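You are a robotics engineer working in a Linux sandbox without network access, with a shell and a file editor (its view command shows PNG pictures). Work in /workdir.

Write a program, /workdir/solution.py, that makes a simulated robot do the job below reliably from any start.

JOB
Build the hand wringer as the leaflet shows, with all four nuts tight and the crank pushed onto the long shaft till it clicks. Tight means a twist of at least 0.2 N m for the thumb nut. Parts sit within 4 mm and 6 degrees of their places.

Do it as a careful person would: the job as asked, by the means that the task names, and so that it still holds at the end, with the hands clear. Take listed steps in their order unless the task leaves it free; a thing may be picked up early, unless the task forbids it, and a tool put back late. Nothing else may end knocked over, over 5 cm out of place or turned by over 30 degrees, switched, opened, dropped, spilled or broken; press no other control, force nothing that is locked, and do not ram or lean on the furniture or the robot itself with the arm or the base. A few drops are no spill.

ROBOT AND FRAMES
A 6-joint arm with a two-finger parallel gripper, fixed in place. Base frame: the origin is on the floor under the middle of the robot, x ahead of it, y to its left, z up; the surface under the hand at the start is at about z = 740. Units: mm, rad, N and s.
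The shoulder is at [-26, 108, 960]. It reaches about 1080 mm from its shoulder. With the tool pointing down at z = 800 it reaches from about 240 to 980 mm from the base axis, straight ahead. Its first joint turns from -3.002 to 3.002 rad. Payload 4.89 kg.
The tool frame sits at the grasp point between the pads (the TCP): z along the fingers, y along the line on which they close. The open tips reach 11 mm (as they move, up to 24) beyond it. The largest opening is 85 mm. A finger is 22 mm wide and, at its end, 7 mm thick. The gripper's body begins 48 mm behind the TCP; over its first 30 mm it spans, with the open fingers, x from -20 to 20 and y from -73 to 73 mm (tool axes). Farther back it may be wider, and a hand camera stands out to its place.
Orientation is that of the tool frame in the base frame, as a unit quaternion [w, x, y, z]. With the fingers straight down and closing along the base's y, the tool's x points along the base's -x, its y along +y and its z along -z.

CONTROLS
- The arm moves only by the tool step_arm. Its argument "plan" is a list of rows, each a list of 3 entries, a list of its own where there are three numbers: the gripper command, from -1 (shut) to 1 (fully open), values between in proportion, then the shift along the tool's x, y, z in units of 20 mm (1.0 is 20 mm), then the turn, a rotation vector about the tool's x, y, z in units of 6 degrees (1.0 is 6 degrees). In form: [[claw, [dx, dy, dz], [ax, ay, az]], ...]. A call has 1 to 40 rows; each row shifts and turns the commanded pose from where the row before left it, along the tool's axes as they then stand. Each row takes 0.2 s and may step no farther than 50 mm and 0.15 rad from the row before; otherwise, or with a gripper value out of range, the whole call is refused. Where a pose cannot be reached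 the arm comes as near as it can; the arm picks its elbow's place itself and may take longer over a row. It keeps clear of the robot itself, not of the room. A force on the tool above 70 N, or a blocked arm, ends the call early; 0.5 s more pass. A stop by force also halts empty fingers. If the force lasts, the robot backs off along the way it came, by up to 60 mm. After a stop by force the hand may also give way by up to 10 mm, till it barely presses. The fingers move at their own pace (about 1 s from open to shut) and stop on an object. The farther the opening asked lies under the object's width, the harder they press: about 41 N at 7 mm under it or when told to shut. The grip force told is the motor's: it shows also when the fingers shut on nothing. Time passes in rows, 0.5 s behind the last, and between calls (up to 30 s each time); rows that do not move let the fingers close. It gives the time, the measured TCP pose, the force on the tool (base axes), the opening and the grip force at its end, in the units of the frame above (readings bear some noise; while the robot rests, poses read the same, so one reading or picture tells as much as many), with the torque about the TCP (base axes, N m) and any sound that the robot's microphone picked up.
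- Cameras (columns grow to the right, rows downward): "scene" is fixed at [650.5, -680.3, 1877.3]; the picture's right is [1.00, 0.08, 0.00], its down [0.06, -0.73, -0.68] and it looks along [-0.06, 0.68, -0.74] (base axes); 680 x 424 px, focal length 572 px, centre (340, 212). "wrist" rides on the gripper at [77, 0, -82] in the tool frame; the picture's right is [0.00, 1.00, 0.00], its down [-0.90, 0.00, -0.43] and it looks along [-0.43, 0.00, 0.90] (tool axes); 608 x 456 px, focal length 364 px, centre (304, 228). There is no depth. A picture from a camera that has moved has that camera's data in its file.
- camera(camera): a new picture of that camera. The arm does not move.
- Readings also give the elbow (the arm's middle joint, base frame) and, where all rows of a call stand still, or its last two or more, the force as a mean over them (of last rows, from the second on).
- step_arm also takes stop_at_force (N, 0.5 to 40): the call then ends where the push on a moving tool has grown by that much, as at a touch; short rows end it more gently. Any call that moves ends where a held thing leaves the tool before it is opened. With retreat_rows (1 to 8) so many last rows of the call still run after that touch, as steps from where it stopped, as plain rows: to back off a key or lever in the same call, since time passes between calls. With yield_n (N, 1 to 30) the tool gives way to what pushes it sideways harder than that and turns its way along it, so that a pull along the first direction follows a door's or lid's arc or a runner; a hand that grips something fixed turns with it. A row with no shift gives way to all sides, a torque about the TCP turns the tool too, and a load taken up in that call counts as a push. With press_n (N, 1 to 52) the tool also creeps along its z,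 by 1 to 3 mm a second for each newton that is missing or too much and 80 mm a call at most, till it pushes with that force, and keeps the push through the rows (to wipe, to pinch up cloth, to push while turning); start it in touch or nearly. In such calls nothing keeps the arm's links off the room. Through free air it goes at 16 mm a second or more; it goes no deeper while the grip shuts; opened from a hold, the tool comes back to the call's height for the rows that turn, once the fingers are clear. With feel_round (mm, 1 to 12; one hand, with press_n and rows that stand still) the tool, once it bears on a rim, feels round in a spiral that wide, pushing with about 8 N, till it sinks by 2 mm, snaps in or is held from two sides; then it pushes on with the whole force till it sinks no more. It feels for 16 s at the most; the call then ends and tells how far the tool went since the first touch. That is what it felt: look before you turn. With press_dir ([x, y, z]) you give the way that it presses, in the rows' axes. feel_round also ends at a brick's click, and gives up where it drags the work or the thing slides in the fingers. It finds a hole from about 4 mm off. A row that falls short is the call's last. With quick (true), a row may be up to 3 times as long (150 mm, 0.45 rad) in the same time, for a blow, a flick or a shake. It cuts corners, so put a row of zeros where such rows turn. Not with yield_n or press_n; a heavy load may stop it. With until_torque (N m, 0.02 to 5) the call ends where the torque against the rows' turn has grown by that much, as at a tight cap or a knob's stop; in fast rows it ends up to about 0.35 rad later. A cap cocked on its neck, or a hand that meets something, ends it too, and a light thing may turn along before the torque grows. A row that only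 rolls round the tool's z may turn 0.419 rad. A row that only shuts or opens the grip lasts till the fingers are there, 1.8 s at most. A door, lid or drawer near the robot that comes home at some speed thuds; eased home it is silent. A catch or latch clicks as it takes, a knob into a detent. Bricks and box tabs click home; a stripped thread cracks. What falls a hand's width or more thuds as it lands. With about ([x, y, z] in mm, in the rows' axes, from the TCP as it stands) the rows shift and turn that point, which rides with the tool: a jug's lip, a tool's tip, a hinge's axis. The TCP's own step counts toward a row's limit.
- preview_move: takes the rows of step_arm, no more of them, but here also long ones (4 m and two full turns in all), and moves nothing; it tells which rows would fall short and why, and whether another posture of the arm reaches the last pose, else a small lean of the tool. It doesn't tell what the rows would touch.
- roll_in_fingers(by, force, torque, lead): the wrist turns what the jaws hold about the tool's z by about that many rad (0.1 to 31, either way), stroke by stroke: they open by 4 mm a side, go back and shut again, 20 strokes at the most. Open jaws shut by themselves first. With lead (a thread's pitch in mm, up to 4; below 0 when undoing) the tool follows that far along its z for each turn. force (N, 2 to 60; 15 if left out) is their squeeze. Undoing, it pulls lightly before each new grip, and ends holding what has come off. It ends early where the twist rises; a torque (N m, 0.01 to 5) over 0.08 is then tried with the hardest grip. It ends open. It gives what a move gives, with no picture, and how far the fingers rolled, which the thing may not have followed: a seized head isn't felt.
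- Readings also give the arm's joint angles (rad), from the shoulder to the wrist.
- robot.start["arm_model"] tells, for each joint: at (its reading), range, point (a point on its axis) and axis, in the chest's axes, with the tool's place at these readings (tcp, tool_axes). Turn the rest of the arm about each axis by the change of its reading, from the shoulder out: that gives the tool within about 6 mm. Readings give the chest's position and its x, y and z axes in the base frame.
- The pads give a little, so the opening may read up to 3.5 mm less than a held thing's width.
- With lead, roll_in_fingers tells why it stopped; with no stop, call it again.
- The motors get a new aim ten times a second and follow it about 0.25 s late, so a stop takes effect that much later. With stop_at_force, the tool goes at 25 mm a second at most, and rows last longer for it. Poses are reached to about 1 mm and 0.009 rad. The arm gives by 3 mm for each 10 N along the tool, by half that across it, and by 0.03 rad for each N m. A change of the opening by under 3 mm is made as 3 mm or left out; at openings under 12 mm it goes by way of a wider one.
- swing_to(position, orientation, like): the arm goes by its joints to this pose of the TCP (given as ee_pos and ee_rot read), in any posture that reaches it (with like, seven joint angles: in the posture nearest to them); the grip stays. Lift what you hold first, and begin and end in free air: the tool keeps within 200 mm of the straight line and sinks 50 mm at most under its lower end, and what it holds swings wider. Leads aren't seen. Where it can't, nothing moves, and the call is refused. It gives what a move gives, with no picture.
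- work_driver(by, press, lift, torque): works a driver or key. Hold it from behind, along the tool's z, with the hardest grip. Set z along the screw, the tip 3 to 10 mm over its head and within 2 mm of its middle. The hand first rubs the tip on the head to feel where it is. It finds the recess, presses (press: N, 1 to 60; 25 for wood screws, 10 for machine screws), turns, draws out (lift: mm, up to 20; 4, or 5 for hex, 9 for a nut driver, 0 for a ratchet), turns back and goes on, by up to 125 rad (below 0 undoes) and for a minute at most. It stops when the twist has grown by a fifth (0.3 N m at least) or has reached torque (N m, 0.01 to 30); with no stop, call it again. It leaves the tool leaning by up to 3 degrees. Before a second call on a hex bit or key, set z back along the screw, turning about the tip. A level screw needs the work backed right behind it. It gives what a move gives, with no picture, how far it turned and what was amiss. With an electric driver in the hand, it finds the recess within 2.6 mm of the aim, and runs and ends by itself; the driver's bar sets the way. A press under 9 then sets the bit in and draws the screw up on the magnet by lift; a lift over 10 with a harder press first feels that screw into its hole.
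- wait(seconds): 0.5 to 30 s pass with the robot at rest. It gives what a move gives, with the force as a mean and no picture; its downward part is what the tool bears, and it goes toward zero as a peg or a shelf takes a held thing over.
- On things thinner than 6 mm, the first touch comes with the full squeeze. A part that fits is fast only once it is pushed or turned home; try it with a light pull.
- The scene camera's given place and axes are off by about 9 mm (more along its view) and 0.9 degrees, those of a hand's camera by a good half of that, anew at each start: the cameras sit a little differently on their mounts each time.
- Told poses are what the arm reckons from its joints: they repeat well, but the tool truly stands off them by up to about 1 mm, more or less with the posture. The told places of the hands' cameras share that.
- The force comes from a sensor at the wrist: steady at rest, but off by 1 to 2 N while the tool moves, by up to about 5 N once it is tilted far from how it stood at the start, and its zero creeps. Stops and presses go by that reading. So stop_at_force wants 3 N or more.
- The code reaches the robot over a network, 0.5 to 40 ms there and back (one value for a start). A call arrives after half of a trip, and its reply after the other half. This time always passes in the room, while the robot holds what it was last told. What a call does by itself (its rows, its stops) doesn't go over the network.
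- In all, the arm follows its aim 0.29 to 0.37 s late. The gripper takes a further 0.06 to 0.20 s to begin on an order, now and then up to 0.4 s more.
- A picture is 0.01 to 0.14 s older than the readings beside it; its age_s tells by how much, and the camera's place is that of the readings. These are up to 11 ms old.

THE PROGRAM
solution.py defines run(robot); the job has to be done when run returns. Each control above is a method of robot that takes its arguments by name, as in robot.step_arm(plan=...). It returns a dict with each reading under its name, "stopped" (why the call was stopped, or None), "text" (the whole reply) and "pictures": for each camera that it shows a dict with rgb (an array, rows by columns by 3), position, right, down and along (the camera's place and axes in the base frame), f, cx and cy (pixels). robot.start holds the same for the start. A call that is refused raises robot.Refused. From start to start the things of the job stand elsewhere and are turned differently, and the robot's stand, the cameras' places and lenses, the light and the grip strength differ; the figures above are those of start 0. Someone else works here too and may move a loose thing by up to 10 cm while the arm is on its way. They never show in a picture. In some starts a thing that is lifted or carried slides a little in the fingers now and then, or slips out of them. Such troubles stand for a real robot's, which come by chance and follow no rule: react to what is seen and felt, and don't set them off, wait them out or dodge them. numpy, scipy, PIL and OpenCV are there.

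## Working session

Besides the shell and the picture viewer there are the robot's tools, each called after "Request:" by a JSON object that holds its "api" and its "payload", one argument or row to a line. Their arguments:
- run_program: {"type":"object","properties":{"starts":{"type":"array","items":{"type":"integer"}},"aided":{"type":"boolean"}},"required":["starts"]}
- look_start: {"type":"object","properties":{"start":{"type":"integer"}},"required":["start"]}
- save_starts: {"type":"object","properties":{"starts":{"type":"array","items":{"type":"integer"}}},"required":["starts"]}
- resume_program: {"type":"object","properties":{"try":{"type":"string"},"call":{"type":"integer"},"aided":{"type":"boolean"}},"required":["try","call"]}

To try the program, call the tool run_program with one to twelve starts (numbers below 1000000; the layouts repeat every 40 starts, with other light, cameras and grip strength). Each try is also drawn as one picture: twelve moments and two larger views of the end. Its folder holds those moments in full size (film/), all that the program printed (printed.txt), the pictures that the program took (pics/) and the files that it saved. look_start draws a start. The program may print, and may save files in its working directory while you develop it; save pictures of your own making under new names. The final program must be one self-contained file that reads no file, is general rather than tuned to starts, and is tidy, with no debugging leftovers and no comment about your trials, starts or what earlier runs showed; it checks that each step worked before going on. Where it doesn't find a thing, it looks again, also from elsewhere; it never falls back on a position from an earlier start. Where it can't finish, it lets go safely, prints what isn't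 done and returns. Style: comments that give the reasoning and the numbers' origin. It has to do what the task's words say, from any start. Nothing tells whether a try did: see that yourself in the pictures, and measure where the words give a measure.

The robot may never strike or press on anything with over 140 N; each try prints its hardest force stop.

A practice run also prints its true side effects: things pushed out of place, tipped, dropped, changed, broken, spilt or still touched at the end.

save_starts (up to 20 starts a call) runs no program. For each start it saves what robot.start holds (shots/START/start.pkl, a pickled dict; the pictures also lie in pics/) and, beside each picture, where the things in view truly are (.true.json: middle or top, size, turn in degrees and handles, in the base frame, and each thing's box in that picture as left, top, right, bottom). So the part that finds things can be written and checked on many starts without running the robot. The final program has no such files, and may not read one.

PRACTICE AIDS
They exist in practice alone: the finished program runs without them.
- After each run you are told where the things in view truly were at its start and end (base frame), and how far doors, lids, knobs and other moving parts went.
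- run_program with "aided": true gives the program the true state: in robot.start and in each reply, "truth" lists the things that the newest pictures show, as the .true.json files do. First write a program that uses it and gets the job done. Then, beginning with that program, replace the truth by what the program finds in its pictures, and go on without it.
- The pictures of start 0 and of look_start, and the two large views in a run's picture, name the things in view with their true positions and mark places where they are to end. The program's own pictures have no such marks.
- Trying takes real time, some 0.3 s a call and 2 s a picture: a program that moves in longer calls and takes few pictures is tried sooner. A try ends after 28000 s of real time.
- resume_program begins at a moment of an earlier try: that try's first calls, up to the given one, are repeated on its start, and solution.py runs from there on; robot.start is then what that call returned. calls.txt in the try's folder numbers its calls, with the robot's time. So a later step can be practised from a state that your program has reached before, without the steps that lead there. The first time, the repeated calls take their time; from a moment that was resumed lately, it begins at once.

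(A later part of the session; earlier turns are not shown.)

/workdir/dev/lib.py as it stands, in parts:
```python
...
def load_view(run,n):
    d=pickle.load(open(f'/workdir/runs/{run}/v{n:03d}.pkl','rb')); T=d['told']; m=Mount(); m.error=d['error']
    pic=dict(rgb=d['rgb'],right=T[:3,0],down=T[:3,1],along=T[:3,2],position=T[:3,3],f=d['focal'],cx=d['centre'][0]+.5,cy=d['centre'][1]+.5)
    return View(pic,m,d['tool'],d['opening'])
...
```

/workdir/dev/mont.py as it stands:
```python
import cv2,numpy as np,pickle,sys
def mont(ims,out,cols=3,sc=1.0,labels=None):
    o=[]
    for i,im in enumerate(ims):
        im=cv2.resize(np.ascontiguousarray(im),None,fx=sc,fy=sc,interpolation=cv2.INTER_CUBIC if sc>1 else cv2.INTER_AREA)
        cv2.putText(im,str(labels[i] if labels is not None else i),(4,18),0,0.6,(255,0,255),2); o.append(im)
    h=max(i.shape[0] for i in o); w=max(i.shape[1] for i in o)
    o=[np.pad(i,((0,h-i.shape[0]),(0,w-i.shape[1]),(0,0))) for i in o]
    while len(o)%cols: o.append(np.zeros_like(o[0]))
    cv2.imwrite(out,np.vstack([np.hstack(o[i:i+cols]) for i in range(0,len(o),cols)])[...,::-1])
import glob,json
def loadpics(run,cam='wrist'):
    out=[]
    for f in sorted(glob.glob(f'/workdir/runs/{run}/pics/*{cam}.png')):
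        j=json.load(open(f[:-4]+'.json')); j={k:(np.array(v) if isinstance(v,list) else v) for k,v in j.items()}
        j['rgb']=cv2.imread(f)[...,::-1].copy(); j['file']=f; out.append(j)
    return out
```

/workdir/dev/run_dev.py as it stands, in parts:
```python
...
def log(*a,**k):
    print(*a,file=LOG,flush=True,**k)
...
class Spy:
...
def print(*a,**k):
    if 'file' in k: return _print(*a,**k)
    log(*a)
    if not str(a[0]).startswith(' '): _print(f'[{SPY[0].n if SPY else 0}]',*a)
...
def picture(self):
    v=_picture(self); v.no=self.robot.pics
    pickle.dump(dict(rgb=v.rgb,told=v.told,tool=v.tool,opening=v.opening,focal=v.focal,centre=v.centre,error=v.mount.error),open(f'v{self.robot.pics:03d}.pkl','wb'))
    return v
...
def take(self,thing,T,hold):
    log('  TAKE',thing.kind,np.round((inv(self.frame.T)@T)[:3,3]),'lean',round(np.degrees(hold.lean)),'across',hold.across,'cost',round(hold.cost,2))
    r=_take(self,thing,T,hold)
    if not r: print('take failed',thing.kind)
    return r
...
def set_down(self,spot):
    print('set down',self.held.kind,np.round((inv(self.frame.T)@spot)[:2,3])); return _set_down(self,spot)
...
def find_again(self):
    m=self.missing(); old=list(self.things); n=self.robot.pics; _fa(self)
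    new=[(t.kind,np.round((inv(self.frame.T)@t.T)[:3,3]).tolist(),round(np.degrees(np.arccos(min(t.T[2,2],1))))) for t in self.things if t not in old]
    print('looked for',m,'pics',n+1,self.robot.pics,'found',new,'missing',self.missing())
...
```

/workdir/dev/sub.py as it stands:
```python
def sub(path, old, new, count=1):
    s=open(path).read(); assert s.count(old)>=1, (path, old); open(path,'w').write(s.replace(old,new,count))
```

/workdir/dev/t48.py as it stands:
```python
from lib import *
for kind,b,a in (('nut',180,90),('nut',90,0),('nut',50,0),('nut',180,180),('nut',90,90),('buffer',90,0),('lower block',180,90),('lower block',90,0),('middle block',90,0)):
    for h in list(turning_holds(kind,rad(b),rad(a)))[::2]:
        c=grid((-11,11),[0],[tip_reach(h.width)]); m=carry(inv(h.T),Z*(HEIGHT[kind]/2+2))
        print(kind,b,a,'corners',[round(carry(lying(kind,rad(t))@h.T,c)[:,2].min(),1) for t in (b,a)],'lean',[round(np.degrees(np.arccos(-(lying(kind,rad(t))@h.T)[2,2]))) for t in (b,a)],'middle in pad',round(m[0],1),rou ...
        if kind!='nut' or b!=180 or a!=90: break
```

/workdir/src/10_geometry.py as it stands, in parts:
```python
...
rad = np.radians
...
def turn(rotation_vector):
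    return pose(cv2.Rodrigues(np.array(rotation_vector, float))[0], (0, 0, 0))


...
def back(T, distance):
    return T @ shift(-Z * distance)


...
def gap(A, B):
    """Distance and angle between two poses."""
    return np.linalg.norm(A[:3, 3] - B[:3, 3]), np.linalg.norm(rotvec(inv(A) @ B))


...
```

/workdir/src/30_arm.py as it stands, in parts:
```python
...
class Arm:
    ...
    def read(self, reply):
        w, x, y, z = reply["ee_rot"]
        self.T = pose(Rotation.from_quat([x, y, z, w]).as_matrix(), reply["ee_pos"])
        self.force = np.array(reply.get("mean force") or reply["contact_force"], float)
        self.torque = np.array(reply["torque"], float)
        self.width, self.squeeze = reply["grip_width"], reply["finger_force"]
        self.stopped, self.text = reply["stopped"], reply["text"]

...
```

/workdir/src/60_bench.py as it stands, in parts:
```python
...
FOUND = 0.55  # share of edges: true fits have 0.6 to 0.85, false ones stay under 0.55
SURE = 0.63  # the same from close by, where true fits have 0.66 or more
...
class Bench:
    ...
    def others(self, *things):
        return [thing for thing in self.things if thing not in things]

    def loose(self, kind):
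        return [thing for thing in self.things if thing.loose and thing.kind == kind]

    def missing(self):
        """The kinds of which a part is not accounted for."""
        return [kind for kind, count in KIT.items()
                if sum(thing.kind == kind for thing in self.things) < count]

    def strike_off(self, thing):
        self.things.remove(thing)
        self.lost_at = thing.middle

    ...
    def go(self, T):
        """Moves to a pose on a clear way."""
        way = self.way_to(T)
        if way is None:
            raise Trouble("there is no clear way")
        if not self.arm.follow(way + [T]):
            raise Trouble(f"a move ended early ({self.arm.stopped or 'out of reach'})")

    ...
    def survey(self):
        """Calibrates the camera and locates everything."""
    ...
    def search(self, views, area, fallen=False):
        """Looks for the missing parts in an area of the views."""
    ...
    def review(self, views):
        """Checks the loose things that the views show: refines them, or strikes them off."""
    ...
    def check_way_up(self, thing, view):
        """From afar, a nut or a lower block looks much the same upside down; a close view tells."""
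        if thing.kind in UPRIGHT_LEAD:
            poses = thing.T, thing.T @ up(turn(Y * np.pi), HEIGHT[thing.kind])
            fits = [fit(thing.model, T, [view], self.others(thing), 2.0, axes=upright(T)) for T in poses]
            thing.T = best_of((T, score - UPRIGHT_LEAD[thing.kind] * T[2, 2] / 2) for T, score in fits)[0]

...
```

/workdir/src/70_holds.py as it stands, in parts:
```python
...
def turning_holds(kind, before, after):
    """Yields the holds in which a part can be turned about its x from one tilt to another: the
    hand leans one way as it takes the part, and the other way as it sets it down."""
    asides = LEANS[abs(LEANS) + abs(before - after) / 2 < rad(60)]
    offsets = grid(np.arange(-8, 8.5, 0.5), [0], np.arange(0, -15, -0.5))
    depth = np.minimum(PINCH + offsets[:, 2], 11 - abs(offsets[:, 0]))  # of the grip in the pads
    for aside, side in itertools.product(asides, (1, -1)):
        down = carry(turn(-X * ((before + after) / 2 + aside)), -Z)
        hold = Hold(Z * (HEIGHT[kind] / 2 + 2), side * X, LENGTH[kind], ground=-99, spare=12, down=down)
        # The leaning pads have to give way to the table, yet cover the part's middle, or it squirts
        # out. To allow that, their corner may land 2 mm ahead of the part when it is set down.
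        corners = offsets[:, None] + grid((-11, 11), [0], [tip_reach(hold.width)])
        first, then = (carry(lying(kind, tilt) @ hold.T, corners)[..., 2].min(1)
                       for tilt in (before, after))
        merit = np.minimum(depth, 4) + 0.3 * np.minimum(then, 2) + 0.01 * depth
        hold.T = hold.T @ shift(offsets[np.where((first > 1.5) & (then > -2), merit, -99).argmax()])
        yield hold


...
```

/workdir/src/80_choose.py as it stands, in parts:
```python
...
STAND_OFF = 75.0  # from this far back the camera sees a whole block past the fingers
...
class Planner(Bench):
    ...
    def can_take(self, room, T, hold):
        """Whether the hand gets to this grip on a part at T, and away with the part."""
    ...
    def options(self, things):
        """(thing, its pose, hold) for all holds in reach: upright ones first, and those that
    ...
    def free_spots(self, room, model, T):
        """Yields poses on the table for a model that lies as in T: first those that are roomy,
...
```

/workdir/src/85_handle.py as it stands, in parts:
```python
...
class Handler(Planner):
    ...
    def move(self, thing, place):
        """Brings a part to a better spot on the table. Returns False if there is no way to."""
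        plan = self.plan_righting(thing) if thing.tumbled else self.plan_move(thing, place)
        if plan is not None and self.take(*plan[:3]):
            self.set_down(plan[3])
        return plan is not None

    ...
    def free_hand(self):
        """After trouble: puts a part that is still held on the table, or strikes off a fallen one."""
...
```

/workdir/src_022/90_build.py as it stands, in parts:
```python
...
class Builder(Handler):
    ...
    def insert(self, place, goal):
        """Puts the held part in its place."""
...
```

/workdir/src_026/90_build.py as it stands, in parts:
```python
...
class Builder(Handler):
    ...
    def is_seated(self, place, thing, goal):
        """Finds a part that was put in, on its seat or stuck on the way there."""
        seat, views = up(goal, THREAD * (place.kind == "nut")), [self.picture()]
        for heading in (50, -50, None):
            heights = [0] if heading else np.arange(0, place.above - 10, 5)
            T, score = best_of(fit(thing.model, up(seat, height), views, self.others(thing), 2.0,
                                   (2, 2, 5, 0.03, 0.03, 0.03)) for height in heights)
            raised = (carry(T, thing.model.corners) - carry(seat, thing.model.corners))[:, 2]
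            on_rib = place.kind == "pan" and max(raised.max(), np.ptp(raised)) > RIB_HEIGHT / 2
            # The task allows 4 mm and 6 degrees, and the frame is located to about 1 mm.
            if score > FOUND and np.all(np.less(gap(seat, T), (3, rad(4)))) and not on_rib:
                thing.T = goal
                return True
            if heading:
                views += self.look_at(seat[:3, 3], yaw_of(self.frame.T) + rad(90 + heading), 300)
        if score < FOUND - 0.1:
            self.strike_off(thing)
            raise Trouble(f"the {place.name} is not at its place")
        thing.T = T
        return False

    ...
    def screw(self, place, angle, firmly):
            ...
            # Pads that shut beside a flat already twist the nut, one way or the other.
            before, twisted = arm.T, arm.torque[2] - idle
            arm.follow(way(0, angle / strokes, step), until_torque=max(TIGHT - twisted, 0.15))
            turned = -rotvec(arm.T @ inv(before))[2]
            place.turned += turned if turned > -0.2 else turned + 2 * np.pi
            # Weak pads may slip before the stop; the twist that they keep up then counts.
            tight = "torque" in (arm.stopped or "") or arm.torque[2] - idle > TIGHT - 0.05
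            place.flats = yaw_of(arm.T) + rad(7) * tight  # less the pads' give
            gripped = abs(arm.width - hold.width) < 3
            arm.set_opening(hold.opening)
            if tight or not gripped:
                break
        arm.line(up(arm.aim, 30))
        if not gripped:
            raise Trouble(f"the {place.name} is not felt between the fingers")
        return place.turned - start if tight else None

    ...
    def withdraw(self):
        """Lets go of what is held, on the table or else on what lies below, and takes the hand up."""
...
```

```bash
cd /workdir && export OMP_NUM_THREADS=1 OPENBLAS_NUM_THREADS=1 && python - <<'E'
import sys; sys.path.insert(0,'dev')
from sub import sub
sub('src/70_holds.py','''0.3 * np.minimum(then, 2) + 0.01 * depth''','''0.3 * np.minimum(then, 2) - 0.01 * np.linalg.norm(offsets, axis=1)''')
b='src/90_build.py'
sub(b,'''            if score > FOUND and np.all(np.less(gap(seat, T), (3, rad(4)))) and not on_rib:''','''            if score > SURE and np.all(np.less(gap(seat, T), (3, rad(4)))) and not on_rib:''')
sub(b,'''        if score < FOUND - 0.1:
            self.strike_off(thing)''','''        if score < (SURE if place.kind == "nut" else FOUND - 0.1):
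            self.strike_off(thing)''')
sub(b,'''            gripped = abs(arm.width - hold.width) < 3
''','''            gripped = abs(arm.width - hold.width) < 3 and arm.squeeze > 5
''')
E
cat > dev/tumble.py <<'E'
# dev experiment: tip parts over on purpose, forget them, find and right them
def tip(b,thing,after):
    room=b.room(thing); tilt=np.arccos(np.clip(thing.T[2,2],-1,1))
    if tilt<0.3: tilt=0
    poses=[thing.T@turn(Z*y) for y in ([0] if tilt else np.arange(0,6.28,rad(180 if 'block' in thing.kind else 20)))]
    for hold in turning_holds(thing.kind,tilt,after):
        for T in poses:
            if b.can_take(room,T,hold):
                for spot in b.free_spots(room,thing.model,T@turn(X*(after-tilt))):
                    if b.can_take(room,spot,hold) and (after>2 or any(b.can_take(room,spot,h) for h in list(turning_holds(thing.kind,after,np.pi))[:2])):
                        if b.take(thing,T,hold): b.set_down(spot); return True
                        return False
                break
    return False
def run(robot):
    robot=Spy(robot); b=Builder(robot); b.survey(); b.floor=None
    for kind,tilts in (('nut',(90,180)),('nut',(90,180)),('lower block',(90,180)),('buffer',(90,)),('nut',(90,180)),('lower block',(90,)),('nut',(90,180)),('middle block',(90,))):
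        try:
            b.free_hand()
            if b.missing(): b.find_again()
            things=sorted(b.loose(kind),key=lambda t:(getattr(t,'used',False),abs(np.linalg.norm(t.T[:2,3])-650)))
            th=things[0]
            ok=all(tip(b,th,rad(a)) for a in tilts)
            print('TIPPED',kind,ok,round(np.degrees(np.arccos(min(th.T[2,2],1)))))
            old=b.others(th)
            if th in b.things: b.strike_off(th)
            b.find_again()
            place=[p for p in b.places if p.kind==kind][0]
            for n in range(7):
                try:
                    b.free_hand()
                    if b.missing(): b.find_again()
                    th=min(b.loose(kind),key=lambda t:(t in old,t.T[2,2]))
                    if th.tumbled:
                        if not b.move(th,place): print('NO PLAN'); break
                    else:
                        opt=next(o for o in b.options([th]) if b.can_take(b.room(th),*o[1:]))
                        b.arm.opening=opt[2].opening; b.go(back(opt[1]@opt[2].T,STAND_OFF)); v=b.picture(); b.review([v]); b.check_way_up(th,v)
                        if th in b.things and not th.tumbled: th.used=True; print('UPRIGHT after',n); break
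                except Trouble as e: print('trouble',e)
        except Trouble as e: print('outer trouble',e)
    b.withdraw()
E
./build.sh dev/run_dev.py dev/full.py dev/tumble.py; cd dev; python t48.py | cut -c1-150
```

```text
2490 solution.py
nut 180 90 corners [np.float64(1.8), np.float64(-1.4)] lean [45, 45] middle in pad -7.0 2.0
nut 180 90 corners [np.float64(1.7), np.float64(-1.5)] lean [39, 51] middle in pad -6.0 1.5
nut 180 90 corners [np.float64(1.8), np.float64(-1.6)] lean [51, 39] middle in pad -8.0 3.0
nut 180 90 corners [np.float64(1.7), np.float64(-2.0)] lean [33, 57] middle in pad -5.5 1.5
nut 180 90 corners [np.float64(1.9), np.float64(-0.2)] lean [57, 33] middle in pad -8.0 3.0
nut 90 0 corners [np.float64(1.7), np.float64(-0.3)] lean [45, 45] middle in pad 0.5 4.0
nut 50 0 corners [np.float64(4.2), np.float64(2.1)] lean [25, 25] middle in pad 1.0 4.0
nut 180 180 corners [np.float64(2.0), np.float64(2.0)] lean [0, 0] middle in pad -0.0 4.0
nut 90 90 corners [np.float64(6.7), np.float64(6.7)] lean [0, 0] middle in pad 0.0 6.0
buffer 90 0 corners [np.float64(1.5), np.float64(-0.0)] lean [45, 45] middle in pad -2.0 4.0
lower block 180 90 corners [np.float64(1.7), np.float64(-1.7)] lean [45, 45] middle in pad -4.5 1.0
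lower block 90 0 corners [np.float64(1.5), np.float64(-1.7)] lean [45, 45] middle in pad -3.0 4.0
middle block 90 0 corners [np.float64(1.5), np.float64(11.3)] lean [45, 45] middle in pad -3.0 4.0
```

Request:
{"api": "run_program", "payload": {
  "starts": [1,7,12]
}}

```text
start 1: the program ran to its end; ended at 1023 s after 416 calls; force stops 2, the hardest at 282 N; side effects: none; picture: runs/027_start1/film.png
truly, at the start (base frame, mm): lower bearing block middle [549.0, -35.0, 749.0], turned -130.0 degrees; middle bearing block middle [587.0, -191.0, 762.0], turned -39.0 degrees; upper bearing block middle [724.0, -340.0, 754.0], turned -101.0 degrees; rubber buffer middle [484.0, -476.0, 750.0], turned -52.0 degrees; lower bearing block middle [453.0, -147.0, 749.0], turned 31.0 degrees; middle bearing block middle [627.0, -407.0, 762.0], turned -18.0 degrees; upper bearing block middle [646.0, -523.0, 754.0], turned 103.0 degrees; rubber buffer middle [449.0, -233.0, 750.0], turned -40.0 degrees; drive roller middle [817.0, -69.0, 768.0], turned -127.0 degrees; pressure roller middle [878.0, -12.0, 768.0], turned -127.0 degrees; top bar middle [718.0, -103.0, 746.0], turned -45.0 degrees; drip pan middle [565.0, -640.0, 753.0], turned -50.0 degrees; thumb nut middle [372.0, -591.0, 748.0], turned 96.0 degrees; thumb nut middle [372.0, -225.0, 748.0], turned -142.0 degrees; thumb nut middle [508.0, -225.0, 748.0], turned -39.0 degrees; thumb nut middle [396.0, -366.0, 748.0], turned 169.0 degrees
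truly, at the end (base frame, mm): lower bearing block middle [292.0, -499.0, 749.0], turned -131.0 degrees; middle bearing block middle [539.0, -112.0, 762.0], turned -129.0 degrees; upper bearing block middle [724.0, -340.0, 754.0], turned -101.0 degrees; rubber buffer middle [486.0, -519.0, 750.0], turned 111.0 degrees; lower bearing block middle [168.0, -555.0, 749.0], turned 1.0 degrees; middle bearing block middle [627.0, -407.0, 762.0], turned -18.0 degrees; upper bearing block middle [646.0, -523.0, 754.0], turned 103.0 degrees; rubber buffer middle [449.0, -233.0, 750.0], turned -40.0 degrees; drive roller middle [817.0, -69.0, 768.0], turned -127.0 degrees; pressure roller middle [878.0, -12.0, 768.0], turned -127.0 degrees; top bar middle [718.0, -103.0, 746.0], turned -45.0 degrees; drip pan middle [565.0, -640.0, 753.0], turned -50.0 degrees; thumb nut middle [372.0, -225.0, 748.0], turned -142.0 degrees; thumb nut middle [398.0, -467.0, 748.0], turned 47.0 degrees; thumb nut middle [292.0, -609.0, 748.0], turned -21.0 degrees; wringer crank middle [279.0, -342.0, 751.0], turned -149.0 degrees
[23] set down nut [343.  46.]
[37] set down nut [350.  50.]
[44] TIPPED nut True 180
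[50] looked for ['nut'] pics 13 15 found [('nut', [348.0, 50.0, 0.0], 0)] missing []
[59] set down nut [356.  44.]
[73] set down nut [350.  50.]
[82] UPRIGHT after 3
[89] set down nut [245. -31.]
[101] outer trouble the fingers did not get hold of the nut
[108] looked for ['nut'] pics 25 27 found [('nut', [242.0, -29.0, 13.0], 90)] missing []
[116] set down lower block [341. -76.]
[130] set down lower block [350. -75.]
[137] TIPPED lower block True 180
[143] looked for ['lower block', 'nut'] pics 32 34 found [('lower block', [350.0, -75.0, 18.0], 180), ('nut', [242.0, -29.0, 13.0], 90)] missing []
[150] set down lower block [341. -76.]
[164] set down lower block [350. -75.]
[173] UPRIGHT after 2
[180] set down buffer [232.  68.]
[187] TIPPED buffer True 90
[193] looked for ['buffer'] pics 42 44 found [('buffer', [217.0, 82.0, 11.0], 90)] missing []
[200] set down buffer [225.  75.]
[210] UPRIGHT after 1
[217] set down nut [245. -31.]
[231] set down nut [250. -25.]
[238] TIPPED nut True 180
[244] looked for ['nut'] pics 52 54 found [('nut', [250.0, -26.0, 0.0], 0)] missing []
[253] trouble the part has left the fingers
[260] looked for ['nut'] pics 57 59 found [('nut', [253.0, -26.0, 0.0], 0)] missing []
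[269] set down nut [253. -32.]
[283] set down nut [250. -25.]
[292] UPRIGHT after 5
[300] set down lower block [ 466. -123.]
[307] TIPPED lower block True 90
[313] looked for ['lower block'] pics 68 70 found [('lower block', [466.0, -122.0, 10.0], 90)] missing []
[320] set down lower block [ 475. -125.]
[329] UPRIGHT after 1
[336] set down nut [418.  -5.]
[350] set down nut [425.   0.]
[357] TIPPED nut True 180
[363] looked for ['nut'] pics 78 80 found [('nut', [427.0, -8.0, 7.0], 50)] missing []
[370] set down nut [425.   0.]
[379] UPRIGHT after 1
[386] set down middle block [-122. -177.]
[393] TIPPED middle block True 90
[399] looked for ['middle block'] pics 86 88 found [('middle block', [-122.0, -177.0, 10.0], 90)] missing []
[406] set down middle block [-100. -175.]
[415] UPRIGHT after 1

start 7: the program ran to its end; ended at 861 s after 346 calls; force stops 0; side effects: none; picture: runs/027_start7/film.png
truly, at the start (base frame, mm): lower bearing block middle [684.0, -286.0, 749.0], turned -80.0 degrees; middle bearing block middle [622.0, -215.0, 762.0], turned -147.0 degrees; upper bearing block middle [559.0, -324.0, 754.0], turned 86.0 degrees; rubber buffer middle [340.0, -481.0, 750.0], turned -150.0 degrees; lower bearing block middle [571.0, -233.0, 749.0], turned -126.0 degrees; middle bearing block middle [445.0, -357.0, 762.0], turned -1.0 degrees; upper bearing block middle [565.0, -633.0, 754.0], turned 118.0 degrees; rubber buffer middle [667.0, -616.0, 750.0], turned 92.0 degrees; drive roller middle [856.0, -189.0, 768.0], turned -134.0 degrees; pressure roller middle [922.0, -139.0, 768.0], turned -134.0 degrees; top bar middle [780.0, -235.0, 746.0], turned -44.0 degrees; drip pan middle [590.0, -764.0, 753.0], turned -145.0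 degrees; thumb nut middle [477.0, -445.0, 748.0], turned -158.0 degrees; thumb nut middle [536.0, -398.0, 748.0], turned 19.0 degrees; thumb nut middle [437.0, -523.0, 748.0], turned 52.0 degrees; thumb nut middle [281.0, -630.0, 748.0], turned -167.0 degrees
truly, at the end (base frame, mm): lower bearing block middle [684.0, -286.0, 749.0], turned -80.0 degrees; middle bearing block middle [889.0, 30.0, 762.0], turned -147.0 degrees; upper bearing block middle [559.0, -324.0, 754.0], turned 86.0 degrees; lower bearing block middle [571.0, -233.0, 749.0], turned -126.0 degrees; middle bearing block middle [445.0, -357.0, 762.0], turned -1.0 degrees; drive roller middle [856.0, -189.0, 768.0], turned -134.0 degrees; pressure roller middle [922.0, -139.0, 768.0], turned -134.0 degrees; top bar middle [780.0, -235.0, 746.0], turned -44.0 degrees; drip pan middle [590.0, -764.0, 753.0], turned -145.0 degrees; thumb nut middle [483.0, -449.0, 748.0], turned -68.0 degrees; thumb nut middle [237.0, -767.0, 748.0], turned 80.0 degrees; wringer crank middle [418.0, -663.0, 751.0], turned -131.0 degrees; roller rest middle [894.0, -168.0, 748.0], turned -134.0 degrees
[23] set down nut [ 133. -126.]
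[37] set down nut [ 125. -125.]
[44] TIPPED nut True 180
[50] looked for ['nut'] pics 13 15 found [('nut', [126.0, -126.0, 0.0], 0)] missing []
[59] set down nut [ 133. -125.]
[74] set down nut [ 125. -125.]
[83] UPRIGHT after 3
[90] set down nut [  42. -126.]
[104] set down nut [  50. -125.]
[111] TIPPED nut True 180
[117] looked for ['nut'] pics 26 28 found [('nut', [50.0, -125.0, 0.0], 0)] missing []
[126] set down nut [268. -79.]
[140] set down nut [275. -75.]
[153] looked for ['nut'] pics 34 36 found [('nut', [396.0, -140.0, 0.0], 0)] missing []
[155] UPRIGHT after 3
[157] take failed lower block
[157] TIPPED lower block False 0
[163] looked for ['lower block'] pics 39 41 found [('lower block', [-89.0, -217.0, 0.0], 0)] missing []
[165] UPRIGHT after 0
[173] outer trouble the fingers did not get hold of the buffer
[179] looked for ['buffer'] pics 44 46 found [('buffer', [319.0, -225.0, 0.0], 0)] missing []
[186] set down nut [ 221. -157.]
[200] set down nut [ 225. -150.]
[207] TIPPED nut True 180
[213] looked for ['nut'] pics 51 53 found [('nut', [224.0, -151.0, 0.0], 0)] missing []
[222] set down nut [ 233. -147.]
[236] set down nut [ 225. -150.]
[245] UPRIGHT after 3
[245] TIPPED lower block False 0
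[251] looked for ['lower block'] pics 60 62 found [('lower block', [-131.0, -99.0, 0.0], 0), ('drive roller', [-322.0, -33.0, 28.0], 0)] missing []
[255] UPRIGHT after 0
[262] set down nut [518. -71.]
[271] take failed nut
[271] TIPPED nut False 90
[277] looked for ['nut'] pics 67 69 found [('nut', [521.0, -67.0, 13.0], 90)] missing []
[284] set down nut [525. -75.]
[293] UPRIGHT after 1
[300] set down middle block [-485. -159.]
[307] TIPPED middle block True 90
[329] looked for ['middle block'] pics 75 85 found [('middle block', [-484.0, -160.0, 10.0], 90), ('drive roller', [-322.0, -33.0, 28.0], 0)] missing []
[336] set down middle block [-500. -175.]
[345] UPRIGHT after 1

start 12: the program ran to its end; ended at 910 s after 382 calls; force stops 0; side effects: none; picture: runs/027_start12/film.png
truly, at the start (base frame, mm): lower bearing block middle [486.0, 434.0, 749.0], turned -96.0 degrees; middle bearing block middle [542.0, 288.0, 762.0], turned 23.0 degrees; upper bearing block middle [826.0, 562.0, 754.0], turned 54.0 degrees; rubber buffer middle [744.0, 87.0, 750.0], turned 121.0 degrees; lower bearing block middle [380.0, 401.0, 749.0], turned 43.0 degrees; middle bearing block middle [647.0, 311.0, 762.0], turned -24.0 degrees; upper bearing block middle [604.0, 216.0, 754.0], turned 13.0 degrees; rubber buffer middle [1011.0, 399.0, 750.0], turned 169.0 degrees; drive roller middle [352.0, 679.0, 768.0], turned -42.0 degrees; pressure roller middle [301.0, 744.0, 768.0], turned -42.0 degrees; top bar middle [457.0, 622.0, 746.0], turned 40.0 degrees; drip pan middle [856.0, 289.0, 753.0], turned -35.0 degrees; thumb nut middle [651.0, 158.0, 748.0], turned 75.0 degrees; thumb nut middle [711.0, 266.0, 748.0], turned 114.0 degrees;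 thumb nut middle [668.0, 78.0, 748.0], turned 155.0 degrees; thumb nut middle [902.0, 103.0, 748.0], turned 85.0 degrees
truly, at the end (base frame, mm): lower bearing block middle [483.0, 412.0, 749.0], turned -158.0 degrees; middle bearing block middle [574.0, 326.0, 762.0], turned 143.0 degrees; upper bearing block middle [826.0, 562.0, 754.0], turned 54.0 degrees; rubber buffer middle [678.0, 220.0, 750.0], turned 158.0 degrees; middle bearing block middle [647.0, 311.0, 762.0], turned -24.0 degrees; upper bearing block middle [604.0, 216.0, 754.0], turned 13.0 degrees; rubber buffer middle [1011.0, 399.0, 750.0], turned 169.0 degrees; drive roller middle [352.0, 679.0, 768.0], turned -42.0 degrees; pressure roller middle [301.0, 744.0, 768.0], turned -42.0 degrees; top bar middle [457.0, 622.0, 746.0], turned 40.0 degrees; drip pan middle [856.0, 289.0, 753.0], turned -35.0 degrees; thumb nut middle [696.0, 166.0, 748.0], turned -13.0 degrees; thumb nut middle [711.0, 266.0, 748.0], turned 114.0 degrees; thumb nut middle [838.0, 25.0, 748.0], turned 96.0 degrees; thumb nut middle [873.0, -46.0, 748.0], turned -44.0 degrees; wringer crank middle [767.0, 194.0, 751.0], turned -41.0 degrees
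[23] set down nut [ 267. -173.]
[38] set down nut [ 275. -175.]
[45] TIPPED nut True 180
[51] looked for ['nut'] pics 13 15 found [('nut', [275.0, -175.0, 0.0], 0)] missing []
[60] set down nut [ 276. -183.]
[74] set down nut [ 275. -175.]
[83] UPRIGHT after 3
[90] set down nut [ 468. -171.]
[104] set down nut [ 475. -175.]
[111] TIPPED nut True 180
[117] looked for ['nut'] pics 26 28 found [('nut', [475.0, -175.0, 0.0], 0)] missing []
[126] set down nut [ 471. -168.]
[140] set down nut [ 475. -175.]
[149] UPRIGHT after 3
[156] set down lower block [ -53. -158.]
[170] set down lower block [ -50. -150.]
[177] TIPPED lower block True 180
[183] looked for ['lower block'] pics 39 41 found [('lower block', [-50.0, -150.0, 18.0], 180)] missing []
[190] set down lower block [ -53. -158.]
[204] set down lower block [ -50. -150.]
[213] UPRIGHT after 2
[220] set down buffer [ 225. -140.]
[227] TIPPED buffer True 90
[233] looked for ['buffer'] pics 49 51 found [('buffer', [223.0, -160.0, 11.0], 90)] missing []
[240] set down buffer [ 225. -150.]
[249] UPRIGHT after 1
[251] take failed nut
[251] TIPPED nut False 180
[257] looked for ['nut'] pics 56 58 found [('nut', [215.0, -94.0, 0.0], 0)] missing []
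[259] UPRIGHT after 0
[266] set down lower block [-542. -121.]
[273] TIPPED lower block True 90
[279] looked for ['lower block'] pics 62 64 found [('lower block', [-544.0, -121.0, 10.0], 90)] missing []
[286] set down lower block [-550. -125.]
[295] UPRIGHT after 1
[302] set down nut [ 543. -195.]
[316] set down nut [ 550. -200.]
[323] TIPPED nut True 180
[329] looked for ['nut'] pics 72 74 found [('nut', [557.0, -197.0, 7.0], 50)] missing []
[336] set down nut [ 550. -200.]
[345] UPRIGHT after 1
[352] set down middle block [  53. -178.]
[359] TIPPED middle block True 90
[365] looked for ['middle block'] pics 80 82 found [('middle block', [98.0, -172.0, 10.0], 90)] missing []
[372] set down middle block [  75. -150.]
[381] UPRIGHT after 1
```

```bash
cd /workdir; grep -n "force on the tool\|exceed\|above 70\|N)" runs/027_start1/log.txt | cut -c1-330 | head; sed -n '/^#87 /,/^#102 /p' runs/027_start1/log.txt | cut -c1-330
```

```text
165:#99 t249 step 27  [ 395.2 -420.7  803.5] F [ 1.6  0.5 -0.2] M [-0.15  0.23 -0.06] w 38.0 0.1 stops so far: 1, the hardest at 282 N | stopped in row 13: the force on the tool passed its limit at 282 N (the readings are from after the stop); the commanded pose is now the measured one err [0. 0. 0.] [0. 0. 0.]
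167:#101 t252 step 18  [ 383.8 -401.   800.9] F [ 0.1  0.2 -2.3] M [-0.14  0.24  0.  ] w 38.0 0.0 stops so far: 2, the hardest at 282 N | stopped in row 5: the force on the tool passed its limit at 152 N (the readings are from after the stop); the commanded pose is now the measured one err [0. 0. 0.] [0. 0. 0.]
#87 t218 step 1  [ 506.2 -213.6  767. ] F [1.3 3.9 1.9] M [-0.18  0.18 -0.18] w 26.1 28.2  err [-0.5  0.3  0.6] [ 0.1 -0.2 -0.2]
#88 t219 step 3  [ 506.2 -213.6  767. ] F [1.3 3.9 2. ] M [-0.21  0.21 -0.21] w 26.1 28.5  err [-0.5  0.3  0.5] [ 0.1 -0.2 -0.2]
#89 t221 step 7  [ 506.2 -213.6  800.7] F [1.  3.4 0.8] M [-0.17  0.14 -0.17] w 26.1 29.1  err [-0.6  0.3 -0.4] [ 0.1 -0.3 -0.2]
set down nut [245. -31.]
#90 t228 step 30  [ 398.3 -485.4  800.5] F [-0.3 -4.5 -1.5] M [ 0.56 -0.06 -0.09] w 26.1 28.9  err [-0.4  0.3  0.3] [-0.  -0.2  0.1]
#91 camera 23
      fit 23 ['nut'] 0.79 d [-0.59 -0.1  -0.24] [-0.01  0.02  0.01]
      fit 23 ['nut'] 0.79 d [-0.76 -0.09 -0.02] [-0.    0.01  0.01]
   MEASURE nut [-0.6 -0.1 -0.2] [-0.  0.  0.] 0.83
#92 t230 step 7 {'stop_at_force': 6} [ 398.4 -485.6  773. ] F [-0.4 -4.3 -1.7] M [ 0.55 -0.08 -0.08] w 26.1 28.4  err [-0.3 -0.5 -0.3] [ 0.  -0.2  0.1]
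#93 t233 step 13 {'stop_at_force': 4} [ 398.3 -485.4  765. ] F [-0.3 -4.3 -0.3] M [ 0.57 -0.07 -0.09] w 26.1 28.9 stopped in row 12: F err [-0.4 -0.3  0. ] [ 0.1 -0.2  0.2]
#94 t235 step 1  [ 398.4 -485.4  765. ] F [-0.5 -4.5 -0.7] M [ 0.58 -0.1  -0.11] w 38.0 0.1  err [-0.3 -0.3  0. ] [ 0.  -0.2  0.1]
#95 t236 step 2  [ 398.3 -485.4  765. ] F [-0.4 -4.5 -0.8] M [ 0.59 -0.09 -0.12] w 38.0 0.0  err [-0.4 -0.3  0. ] [ 0.1 -0.2  0.2]
#96 t238 step 6  [ 402.  -517.1  796.6] F [-0.5 -4.1 -1.4] M [ 0.58 -0.07 -0.11] w 38.0 0.2  err [-0.7 -0.4 -0.1] [ 0.1 -0.1  0.2]
  TAKE nut [245. -31.  13.] lean 0 across [1. 0. 0.] cost 0.0
#97 t245 step 34  [ 387.4 -399.3  819.8] F [1.  3.6 1.9] M [-0.19  0.22 -0.19] w 38.0 0.1  err [-0.4 -0.3  0.3] [ 0.2 -0.2  0. ]
#98 camera 24
      fit 24 ['buffer'] 0.84 d [-0.64 -0.37  0.64] [ 0.18 -0.    0.18]
      fit 24 ['nut'] 0.63 d [-0.66 -1.39  0.65] [-18.41   0.09 -18.5 ]
      fit 24 ['nut'] 0.79 d [-0.72 -0.12  0.72] [ 0.12 -0.    0.12]
      fit 24 ['pan'] 0.74 d [-2.84  2.74  2.84] [ 0.08 -0.    0.08]
      fit 24 ['nut'] 0.82 d [-1.5  -0.6   1.49] [-1.74  0.01 -1.75]
      fit 24 ['nut'] 0.64 d [-0.07 -0.17  0.07] [-2.03  0.01 -2.04]
      fit 24 ['nut'] 0.65 d [-2.02  4.61  2.03] [-11.26   0.05 -11.31]
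#99 t249 step 27  [ 395.2 -420.7  803.5] F [ 1.6  0.5 -0.2] M [-0.15  0.23 -0.06] w 38.0 0.1 stops so far: 1, the hardest at 282 N | stopped in row 13: the force on the tool passed its limit at 282 N (the readings are from after the stop); the commanded pose is now the measured one err [0. 0. 0.] [0. 0. 0.]
#100 t250 step 21 {'stop_at_force': 8} [ 391.4 -415.   801.4] F [ 0.5  0.1 -0.9] M [-0.07  0.2  -0.06] w 38.0 0.1 stops so far: 1, the hardest at 282 N | stopped in row 2: F err [-0.5  0.8 -0.3] [ 0.3  0.2 -0.3]
#101 t252 step 18  [ 383.8 -401.   800.9] F [ 0.1  0.2 -2.3] M [-0.14  0.24  0.  ] w 38.0 0.0 stops so far: 2, the hardest at 282 N | stopped in row 5: the force on the tool passed its limit at 152 N (the readings are from after the stop); the commanded pose is now the measured one err [0. 0. 0.] [0. 0. 0.]
outer trouble the fingers did not get hold of the nut
#102 t261 step 40  [ 305.8 -431.5 1002. ] F [ 0.7 -0.7 -1.6] M [-0.04  0.29 -0.09] w 85.3 0.0 stops so far: 2, the hardest at 282 N #103 t265 step 17  [ 419.8 -448.4  973.2] F [-0.4 -0.4  0.8] M [ 0.06 -0.06  0.  ] w 85.3 0.2 stops so far: 2, the hardest at 282 N err [ 0.1  0.1 -0. ] [0.3 0.2 0. ]
```

```bash
cd /workdir && export OMP_NUM_THREADS=1 OPENBLAS_NUM_THREADS=1 && sed -n '/^#156 /,/^#174 /p' runs/027_start7/log.txt | cut -c1-200; echo; sed -n '/^#249 /,/^#252 /p' runs/027_start12/log.txt | cut -c1-200;  sed -n '/^#269 /,/^#272 /p' runs/027_start7/log.txt | cut -c1-200; sed -n '/^#139 /,/^#150 /p' runs/027_start7/log.txt | cut -c1-200; cd dev; python - <<'E'
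from lib import *
import re
ims=[]
def cam(run,call):
    return int(re.search(rf'#{call} camera (\d+)',open(f'/workdir/runs/{run}/log.txt').read())[1])
for run,call in (('027_start1',98),('027_start12',251),('027_start7',157),('027_start7',167),('027_start7',271),('027_start7',147)):
    try: n=cam(run,call)
    except Exception: print(run,call); continue
    ims.append(load_view(run,n).rgb)
mont(ims,'/workdir/view/a.png',3)
E
```

```text
#156 t385 step 28  [ 533.7 -281.5  812.4] F [-2.7  0.9 -0.5] M [-0.11 -0.31 -0.27] w 84.4 0.0  err [-0.  -0.4 -0.9] [-0.1 -0.  -0.2]
#157 camera 38
      fit 38 ['lower block'] 0.73 d [ 1.38  1.27 -1.38] [-0.67 -0.   -0.67]
      fit 38 ['lower block'] 0.76 d [ 1.23 -0.55 -1.23] [0.29 0.   0.29]
      fit 38 ['middle block'] 0.71 d [-0.23 -0.48  0.23] [1.32 0.   1.32]
      fit 38 ['upper block'] 0.67 d [ 0.96 -0.28 -0.96] [-0.91 -0.   -0.91]
      fit 38 ['drive roller'] 0.73 d [ 14.34   4.05 -14.31] [1.61 0.   1.61]
      fit 38 ['lower block'] 0.76 d [ 0.    0.02 -0.  ] [0. 0. 0.]
      fit 38 ['lower block'] 0.7 d [-0.11  0.27  0.11] [0.21 0.   0.21]
take failed lower block
TIPPED lower block False 0
#158 t394 step 36  [ 572.9 -208.3  973.7] F [-0.6  0.2 -0.3] M [-0.04 -0.1  -0.02] w 84.4 0.0  err [-0.3 -0.7 -0.4] [-0.2  0.1  0.1]
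#159 camera 39
#160 t398 step 16  [ 544.3 -223.7  974.4] F [0.1 0.5 0.1] M [0.   0.   0.01] w 84.4 0.0  err [-0.1 -0.8 -0.1] [-0.1  0.2  0. ]
#161 camera 40
#162 t402 step 16  [ 551.6 -254.8  974.4] F [ 0.3  0.7 -0.3] M [-0.12  0.04 -0.01] w 84.4 0.1  err [ 0.1 -0.2 -0.2] [ 0.2 -0.1 -0.2]
#163 camera 41
looked for ['lower block'] pics 39 41 found [('lower block', [-89.0, -217.0, 0.0], 0)] missing []
#164 t410 step 18  [ 568.8 -232.6  843.7] F [-0.2  0.3  0.1] M [-0.02 -0.09  0.  ] w 35.6 0.0  err [ 0.   0.  -0.2] [ 0.   0.1 -0. ]
#165 camera 42
      fit 42 ['lower block'] 0.79 d [ 0.29 -0.05  0.  ] [ 0.   -0.   -0.06]
      fit 42 ['middle block'] 0.65 d [ 0.03 -0.17  0.  ] [ 0.   -0.   -0.14]
      fit 42 ['upper block'] 0.81 d [-0.06  0.25 -0.  ] [ 0.   -0.   -0.23]
      fit 42 ['lower block'] 0.85 d [ 0.07 -0.17  0.  ] [-0.    0.    0.08]
      fit 42 ['lower block'] 0.85 d [ 0. -0.  0.] [ 0. -0. -0.]
      fit 42 ['lower block'] 0.84 d [-0.04  0.01 -0.  ] [ 0.   -0.   -0.02]
UPRIGHT after 0
  TAKE buffer [ 250. -204.    0.] lean 0 across [1. 0. 0.] cost 0.0
#166 t416 step 21  [ 363.9 -418.7  819.4] F [ 1.8  0.6 -0.9] M [-0.15  0.21 -0.16] w 35.6 0.0  err [-0.3 -0.2 -0.4] [ 0.2 -0.2 -0. ]
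#167 camera 43
      fit 43 ['buffer'] 0.82 d [ 0.44 -0.27 -0.44] [-8.76  0.03 -8.86]
      fit 43 ['nut'] 0.83 d [ 0.91 -0.74 -0.9 ] [-1.95  0.01 -1.98]
      fit 43 ['crank'] 0.69 d [-0.38  0.03  0.37] [-0.44  0.   -0.45]
      fit 43 ['nut'] 0.81 d [ 0.6  -0.43 -0.59] [-3.65  0.01 -3.7 ]
      fit 43 ['nut'] 0.81 d [-0.32 -0.5   0.31] [-6.89  0.02 -6.97]
#168 t418 step 6  [ 343.8 -445.5  787.5] F [ 1.5  0.6 -0.8] M [-0.16  0.19 -0.17] w 35.6 0.0  err [-0.6 -0.5 -0.5] [-0.2 -0.  -0.1]
#169 t420 step 10 {'stop_at_force': 8} [ 340.8 -465.5  767.3] F [ 1.6  0.7 -0.6] M [-0.1   0.17 -0.16] w 35.6 0.1  err [0.2 0.3 0.4] [-0.2 -0.  -0.1]
#170 t422 step 1  [ 340.8 -465.5  767.3] F [ 1.5  0.7 -0.6] M [-0.11  0.18 -0.17] w 12.8 0.0  err [0.2 0.3 0.4] [-0.2 -0.  -0.1]
#171 t423 step 3  [ 340.8 -465.5  767.3] F [ 1.5  0.7 -0.7] M [-0.16  0.19 -0.17] w 12.8 0.2  err [0.2 0.3 0.4] [-0.2 -0.  -0.1]
#172 t424 step 1  [ 340.8 -465.5  767.3] F [ 1.5  0.8 -0.7] M [-0.15  0.18 -0.15] w 33.7 0.0  err [0.2 0.3 0.3] [-0.2 -0.  -0.1]
#173 t426 step 7  [ 350.1 -413.3  819.7] F [ 1.4  0.7 -1.3] M [-0.16  0.14 -0.16] w 33.7 0.0  err [-0.1  0.4 -0.1] [ 0.1 -0.1 -0.1]
outer trouble the fingers did not get hold of the buffer
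#174 t432 step 23  [ 356.8 -460.2  974.6] F [-1.1  0.6 -0.6] M [-0.05 -0.22 -0.04] w 85.1 0.0  err [-0.3  0.3  0. ] [-0.2  0.2  0.1]

#249 camera 54
      fit 54 ['middle block'] 0.79 d [-0.39  0.3   0.  ] [0.   0.   0.22]
      fit 54 ['upper block'] 0.83 d [-0.17  0.26 -0.  ] [-0.   -0.   -0.06]
      fit 54 ['nut'] 0.66 d [ 0.16  0.22 -0.  ] [-0.01 -0.01 -2.79]
      fit 54 ['crank'] 0.78 d [-0.91  0.34  0.  ] [0.  0.  0.7]
      fit 54 ['nut'] 0.82 d [-0.11  0.17 -0.  ] [-0.   -0.   -0.56]
      fit 54 ['buffer'] 0.84 d [ 0.75  0.46 -0.  ] [0. 0. 0.]
UPRIGHT after 1
  TAKE nut [215. -94.   0.] lean 0 across [1. 0. 0.] cost 0.0
#250 t600 step 17  [653.  296.8 819.9] F [-0.6 -0.4  0.7] M [ 0.08 -0.02  0.08] w 38.0 0.1  err [-0.5 -0.1  0.7] [ 0.1 -0.1  0.4]
#251 camera 55
      fit 55 ['middle block'] 0.79 d [-0.47  0.02  0.47] [-0.03  0.   -0.03]
      fit 55 ['upper block'] 0.8 d [ 0.08 -0.16 -0.08] [ 0.12 -0.    0.12]
      fit 55 ['buffer'] 0.73 d [ 0.15  0.7  -0.15] [-0.17  0.   -0.17]
      fit 55 ['crank'] 0.73 d [ 7.46  0.43 -7.46] [-1.76  0.   -1.76]
      fit 55 ['pan'] 0.67 d [-2.75  0.91  2.75] [ 0.73 -0.    0.73]
      fit 55 ['nut'] 0.83 d [ 0.15  0.17 -0.15] [-4.97  0.01 -4.96]
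      fit 55 ['nut'] 0.81 d [ 0.59  0.45 -0.59] [-10.32   0.03 -10.32]
      fit 55 ['buffer'] 0.83 d [ 0.17  0.11 -0.17] [-5.82  0.02 -5.82]
      fit 55 ['nut'] 0.0 d [0. 0. 0.] [0. 0. 0.]
      fit 55 ['nut'] 0.0 d [0. 0. 0.] [0. 0. 0.]
take failed nut
TIPPED nut False 180
#252 t606 step 21  [694.2 287.2 974.2] F [0.1 0.3 0.3] M [-0.03  0.04 -0.02] w 85.1 0.1  err [ 0.  -0.3  0.1] [ 0.1 -0.3  0.2]
#269 t669 step 5  [ 186.4 -777.4  799.9] F [-2.4  0.9 -0.9] M [-0.05 -0.35 -0.08] w 38.0 0.0  err [ 0.  -0.  -0.1] [ 0.  -0.1 -0.2]
  TAKE nut [518. -71.  13.] lean 0 across [1. 0. 0.] cost 0.0
#270 t675 step 26  [ 301.3 -751.7  820. ] F [2.2 0.8 0.2] M [-0.05  0.21  0.02] w 38.0 0.0  err [ 0.3 -0.7  0.3] [0.3 0.  0.2]
#271 camera 66
      fit 66 ['nut'] 0.58 d [-0.03 -0.24  0.03] [-14.87  -0.11 -14.9 ]
      fit 66 ['nut'] 0.58 d [-0.51 -0.38  0.51] [-3.05 -0.02 -3.06]
      fit 66 ['nut'] 0.66 d [-1.42  5.97  1.37] [-17.81  -0.13 -17.85]
take failed nut
TIPPED nut False 90
#272 t680 step 17  [ 256.3 -760.7  975.2] F [-0.4  0.5 -0.2] M [-0.02 -0.08 -0.02] w 85.1 0.2  err [ 0.1 -0.3  0.4] [-0.   0.   0.1]
#139 t340 step 3  [ 406.8 -607.   767.2] F [-2.8  0.9  0.1] M [-0.13 -0.27 -0.25] w 23.9 26.1  err [-0.2 -0.3  0.4] [-0.2 -0.1 -0.1]
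#140 t342 step 7  [ 407.2 -607.1  801.7] F [-2.6  1.2 -0.6] M [-0.11 -0.27 -0.25] w 23.9 26.9  err [ 0.2 -0.4  0.1] [-0.2 -0.1 -0.1]
set down nut [275. -75.]
#141 t348 step 27  [ 414.5 -576.   800. ] F [ 1.5  0.6 -1.6] M [-0.16  0.16 -0.17] w 23.9 26.3  err [-0.1 -0.2 -0. ] [ 0.   0.1 -0.5]
#142 camera 33
      fit 33 ['nut'] 0.73 d [ 0.31 -0.24  0.09] [ 0.07 -0.48 -0.06]
      fit 33 ['nut'] 0.62 d [1.71 0.02 0.52] [  0.02 -10.4   -0.02]
   MEASURE nut [ 0.3 -0.2  0.1] [ 0.1 -0.5 -0.1] 0.77
#143 t350 step 7 {'stop_at_force': 6} [ 414.9 -576.1  773.4] F [ 1.5  0.7 -1.4] M [-0.14  0.17 -0.15] w 23.9 26.9  err [ 0.2  0.  -0. ] [0.1 0.2 0.1]
#144 t353 step 13 {'stop_at_force': 4} [ 414.8 -576.6  765. ] F [ 1.5  0.5 -0.6] M [-0.17  0.17 -0.17] w 23.9 26.8 stopped in row 12: F err [ 0.1 -0.4 -0. ] [-0.1  0.2  0.1]
#145 t354 step 1  [ 414.8 -576.6  765. ] F [ 1.3  0.5 -0.8] M [-0.14  0.15 -0.15] w 37.3 0.0  err [ 0.1 -0.4 -0. ] [0.1 0.2 0.1]
#146 t355 step 2  [ 414.8 -576.6  765. ] F [ 1.3  0.5 -0.9] M [-0.13  0.15 -0.15] w 37.3 0.0  err [ 0.1 -0.3 -0. ] [-0.1  0.2  0.1]
#147 t357 step 6  [ 421.4 -545.6  797. ] F [ 1.5  0.5 -1.3] M [-0.13  0.17 -0.2 ] w 37.3 0.0  err [-0.4 -0.2  0. ] [-0.1  0.2  0.1]
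#148 t362 step 21  [ 297.7 -620.8  975. ] F [-0.9  0.7 -0.2] M [-0.12 -0.13 -0.04] w 85.1 0.1  err [ 0.3 -0.3  0.2] [-0.3  0.2  0.1]
#149 camera 34
#150 t366 step 16  [ 266.3 -609.3  975.1] F [-0.3  0.   0.2] M [ 0.02 -0.06 -0.01] w 85.1 0.0  err [0.  0.2 0.3] [-0.  0. -0.]
027_start7 147
```

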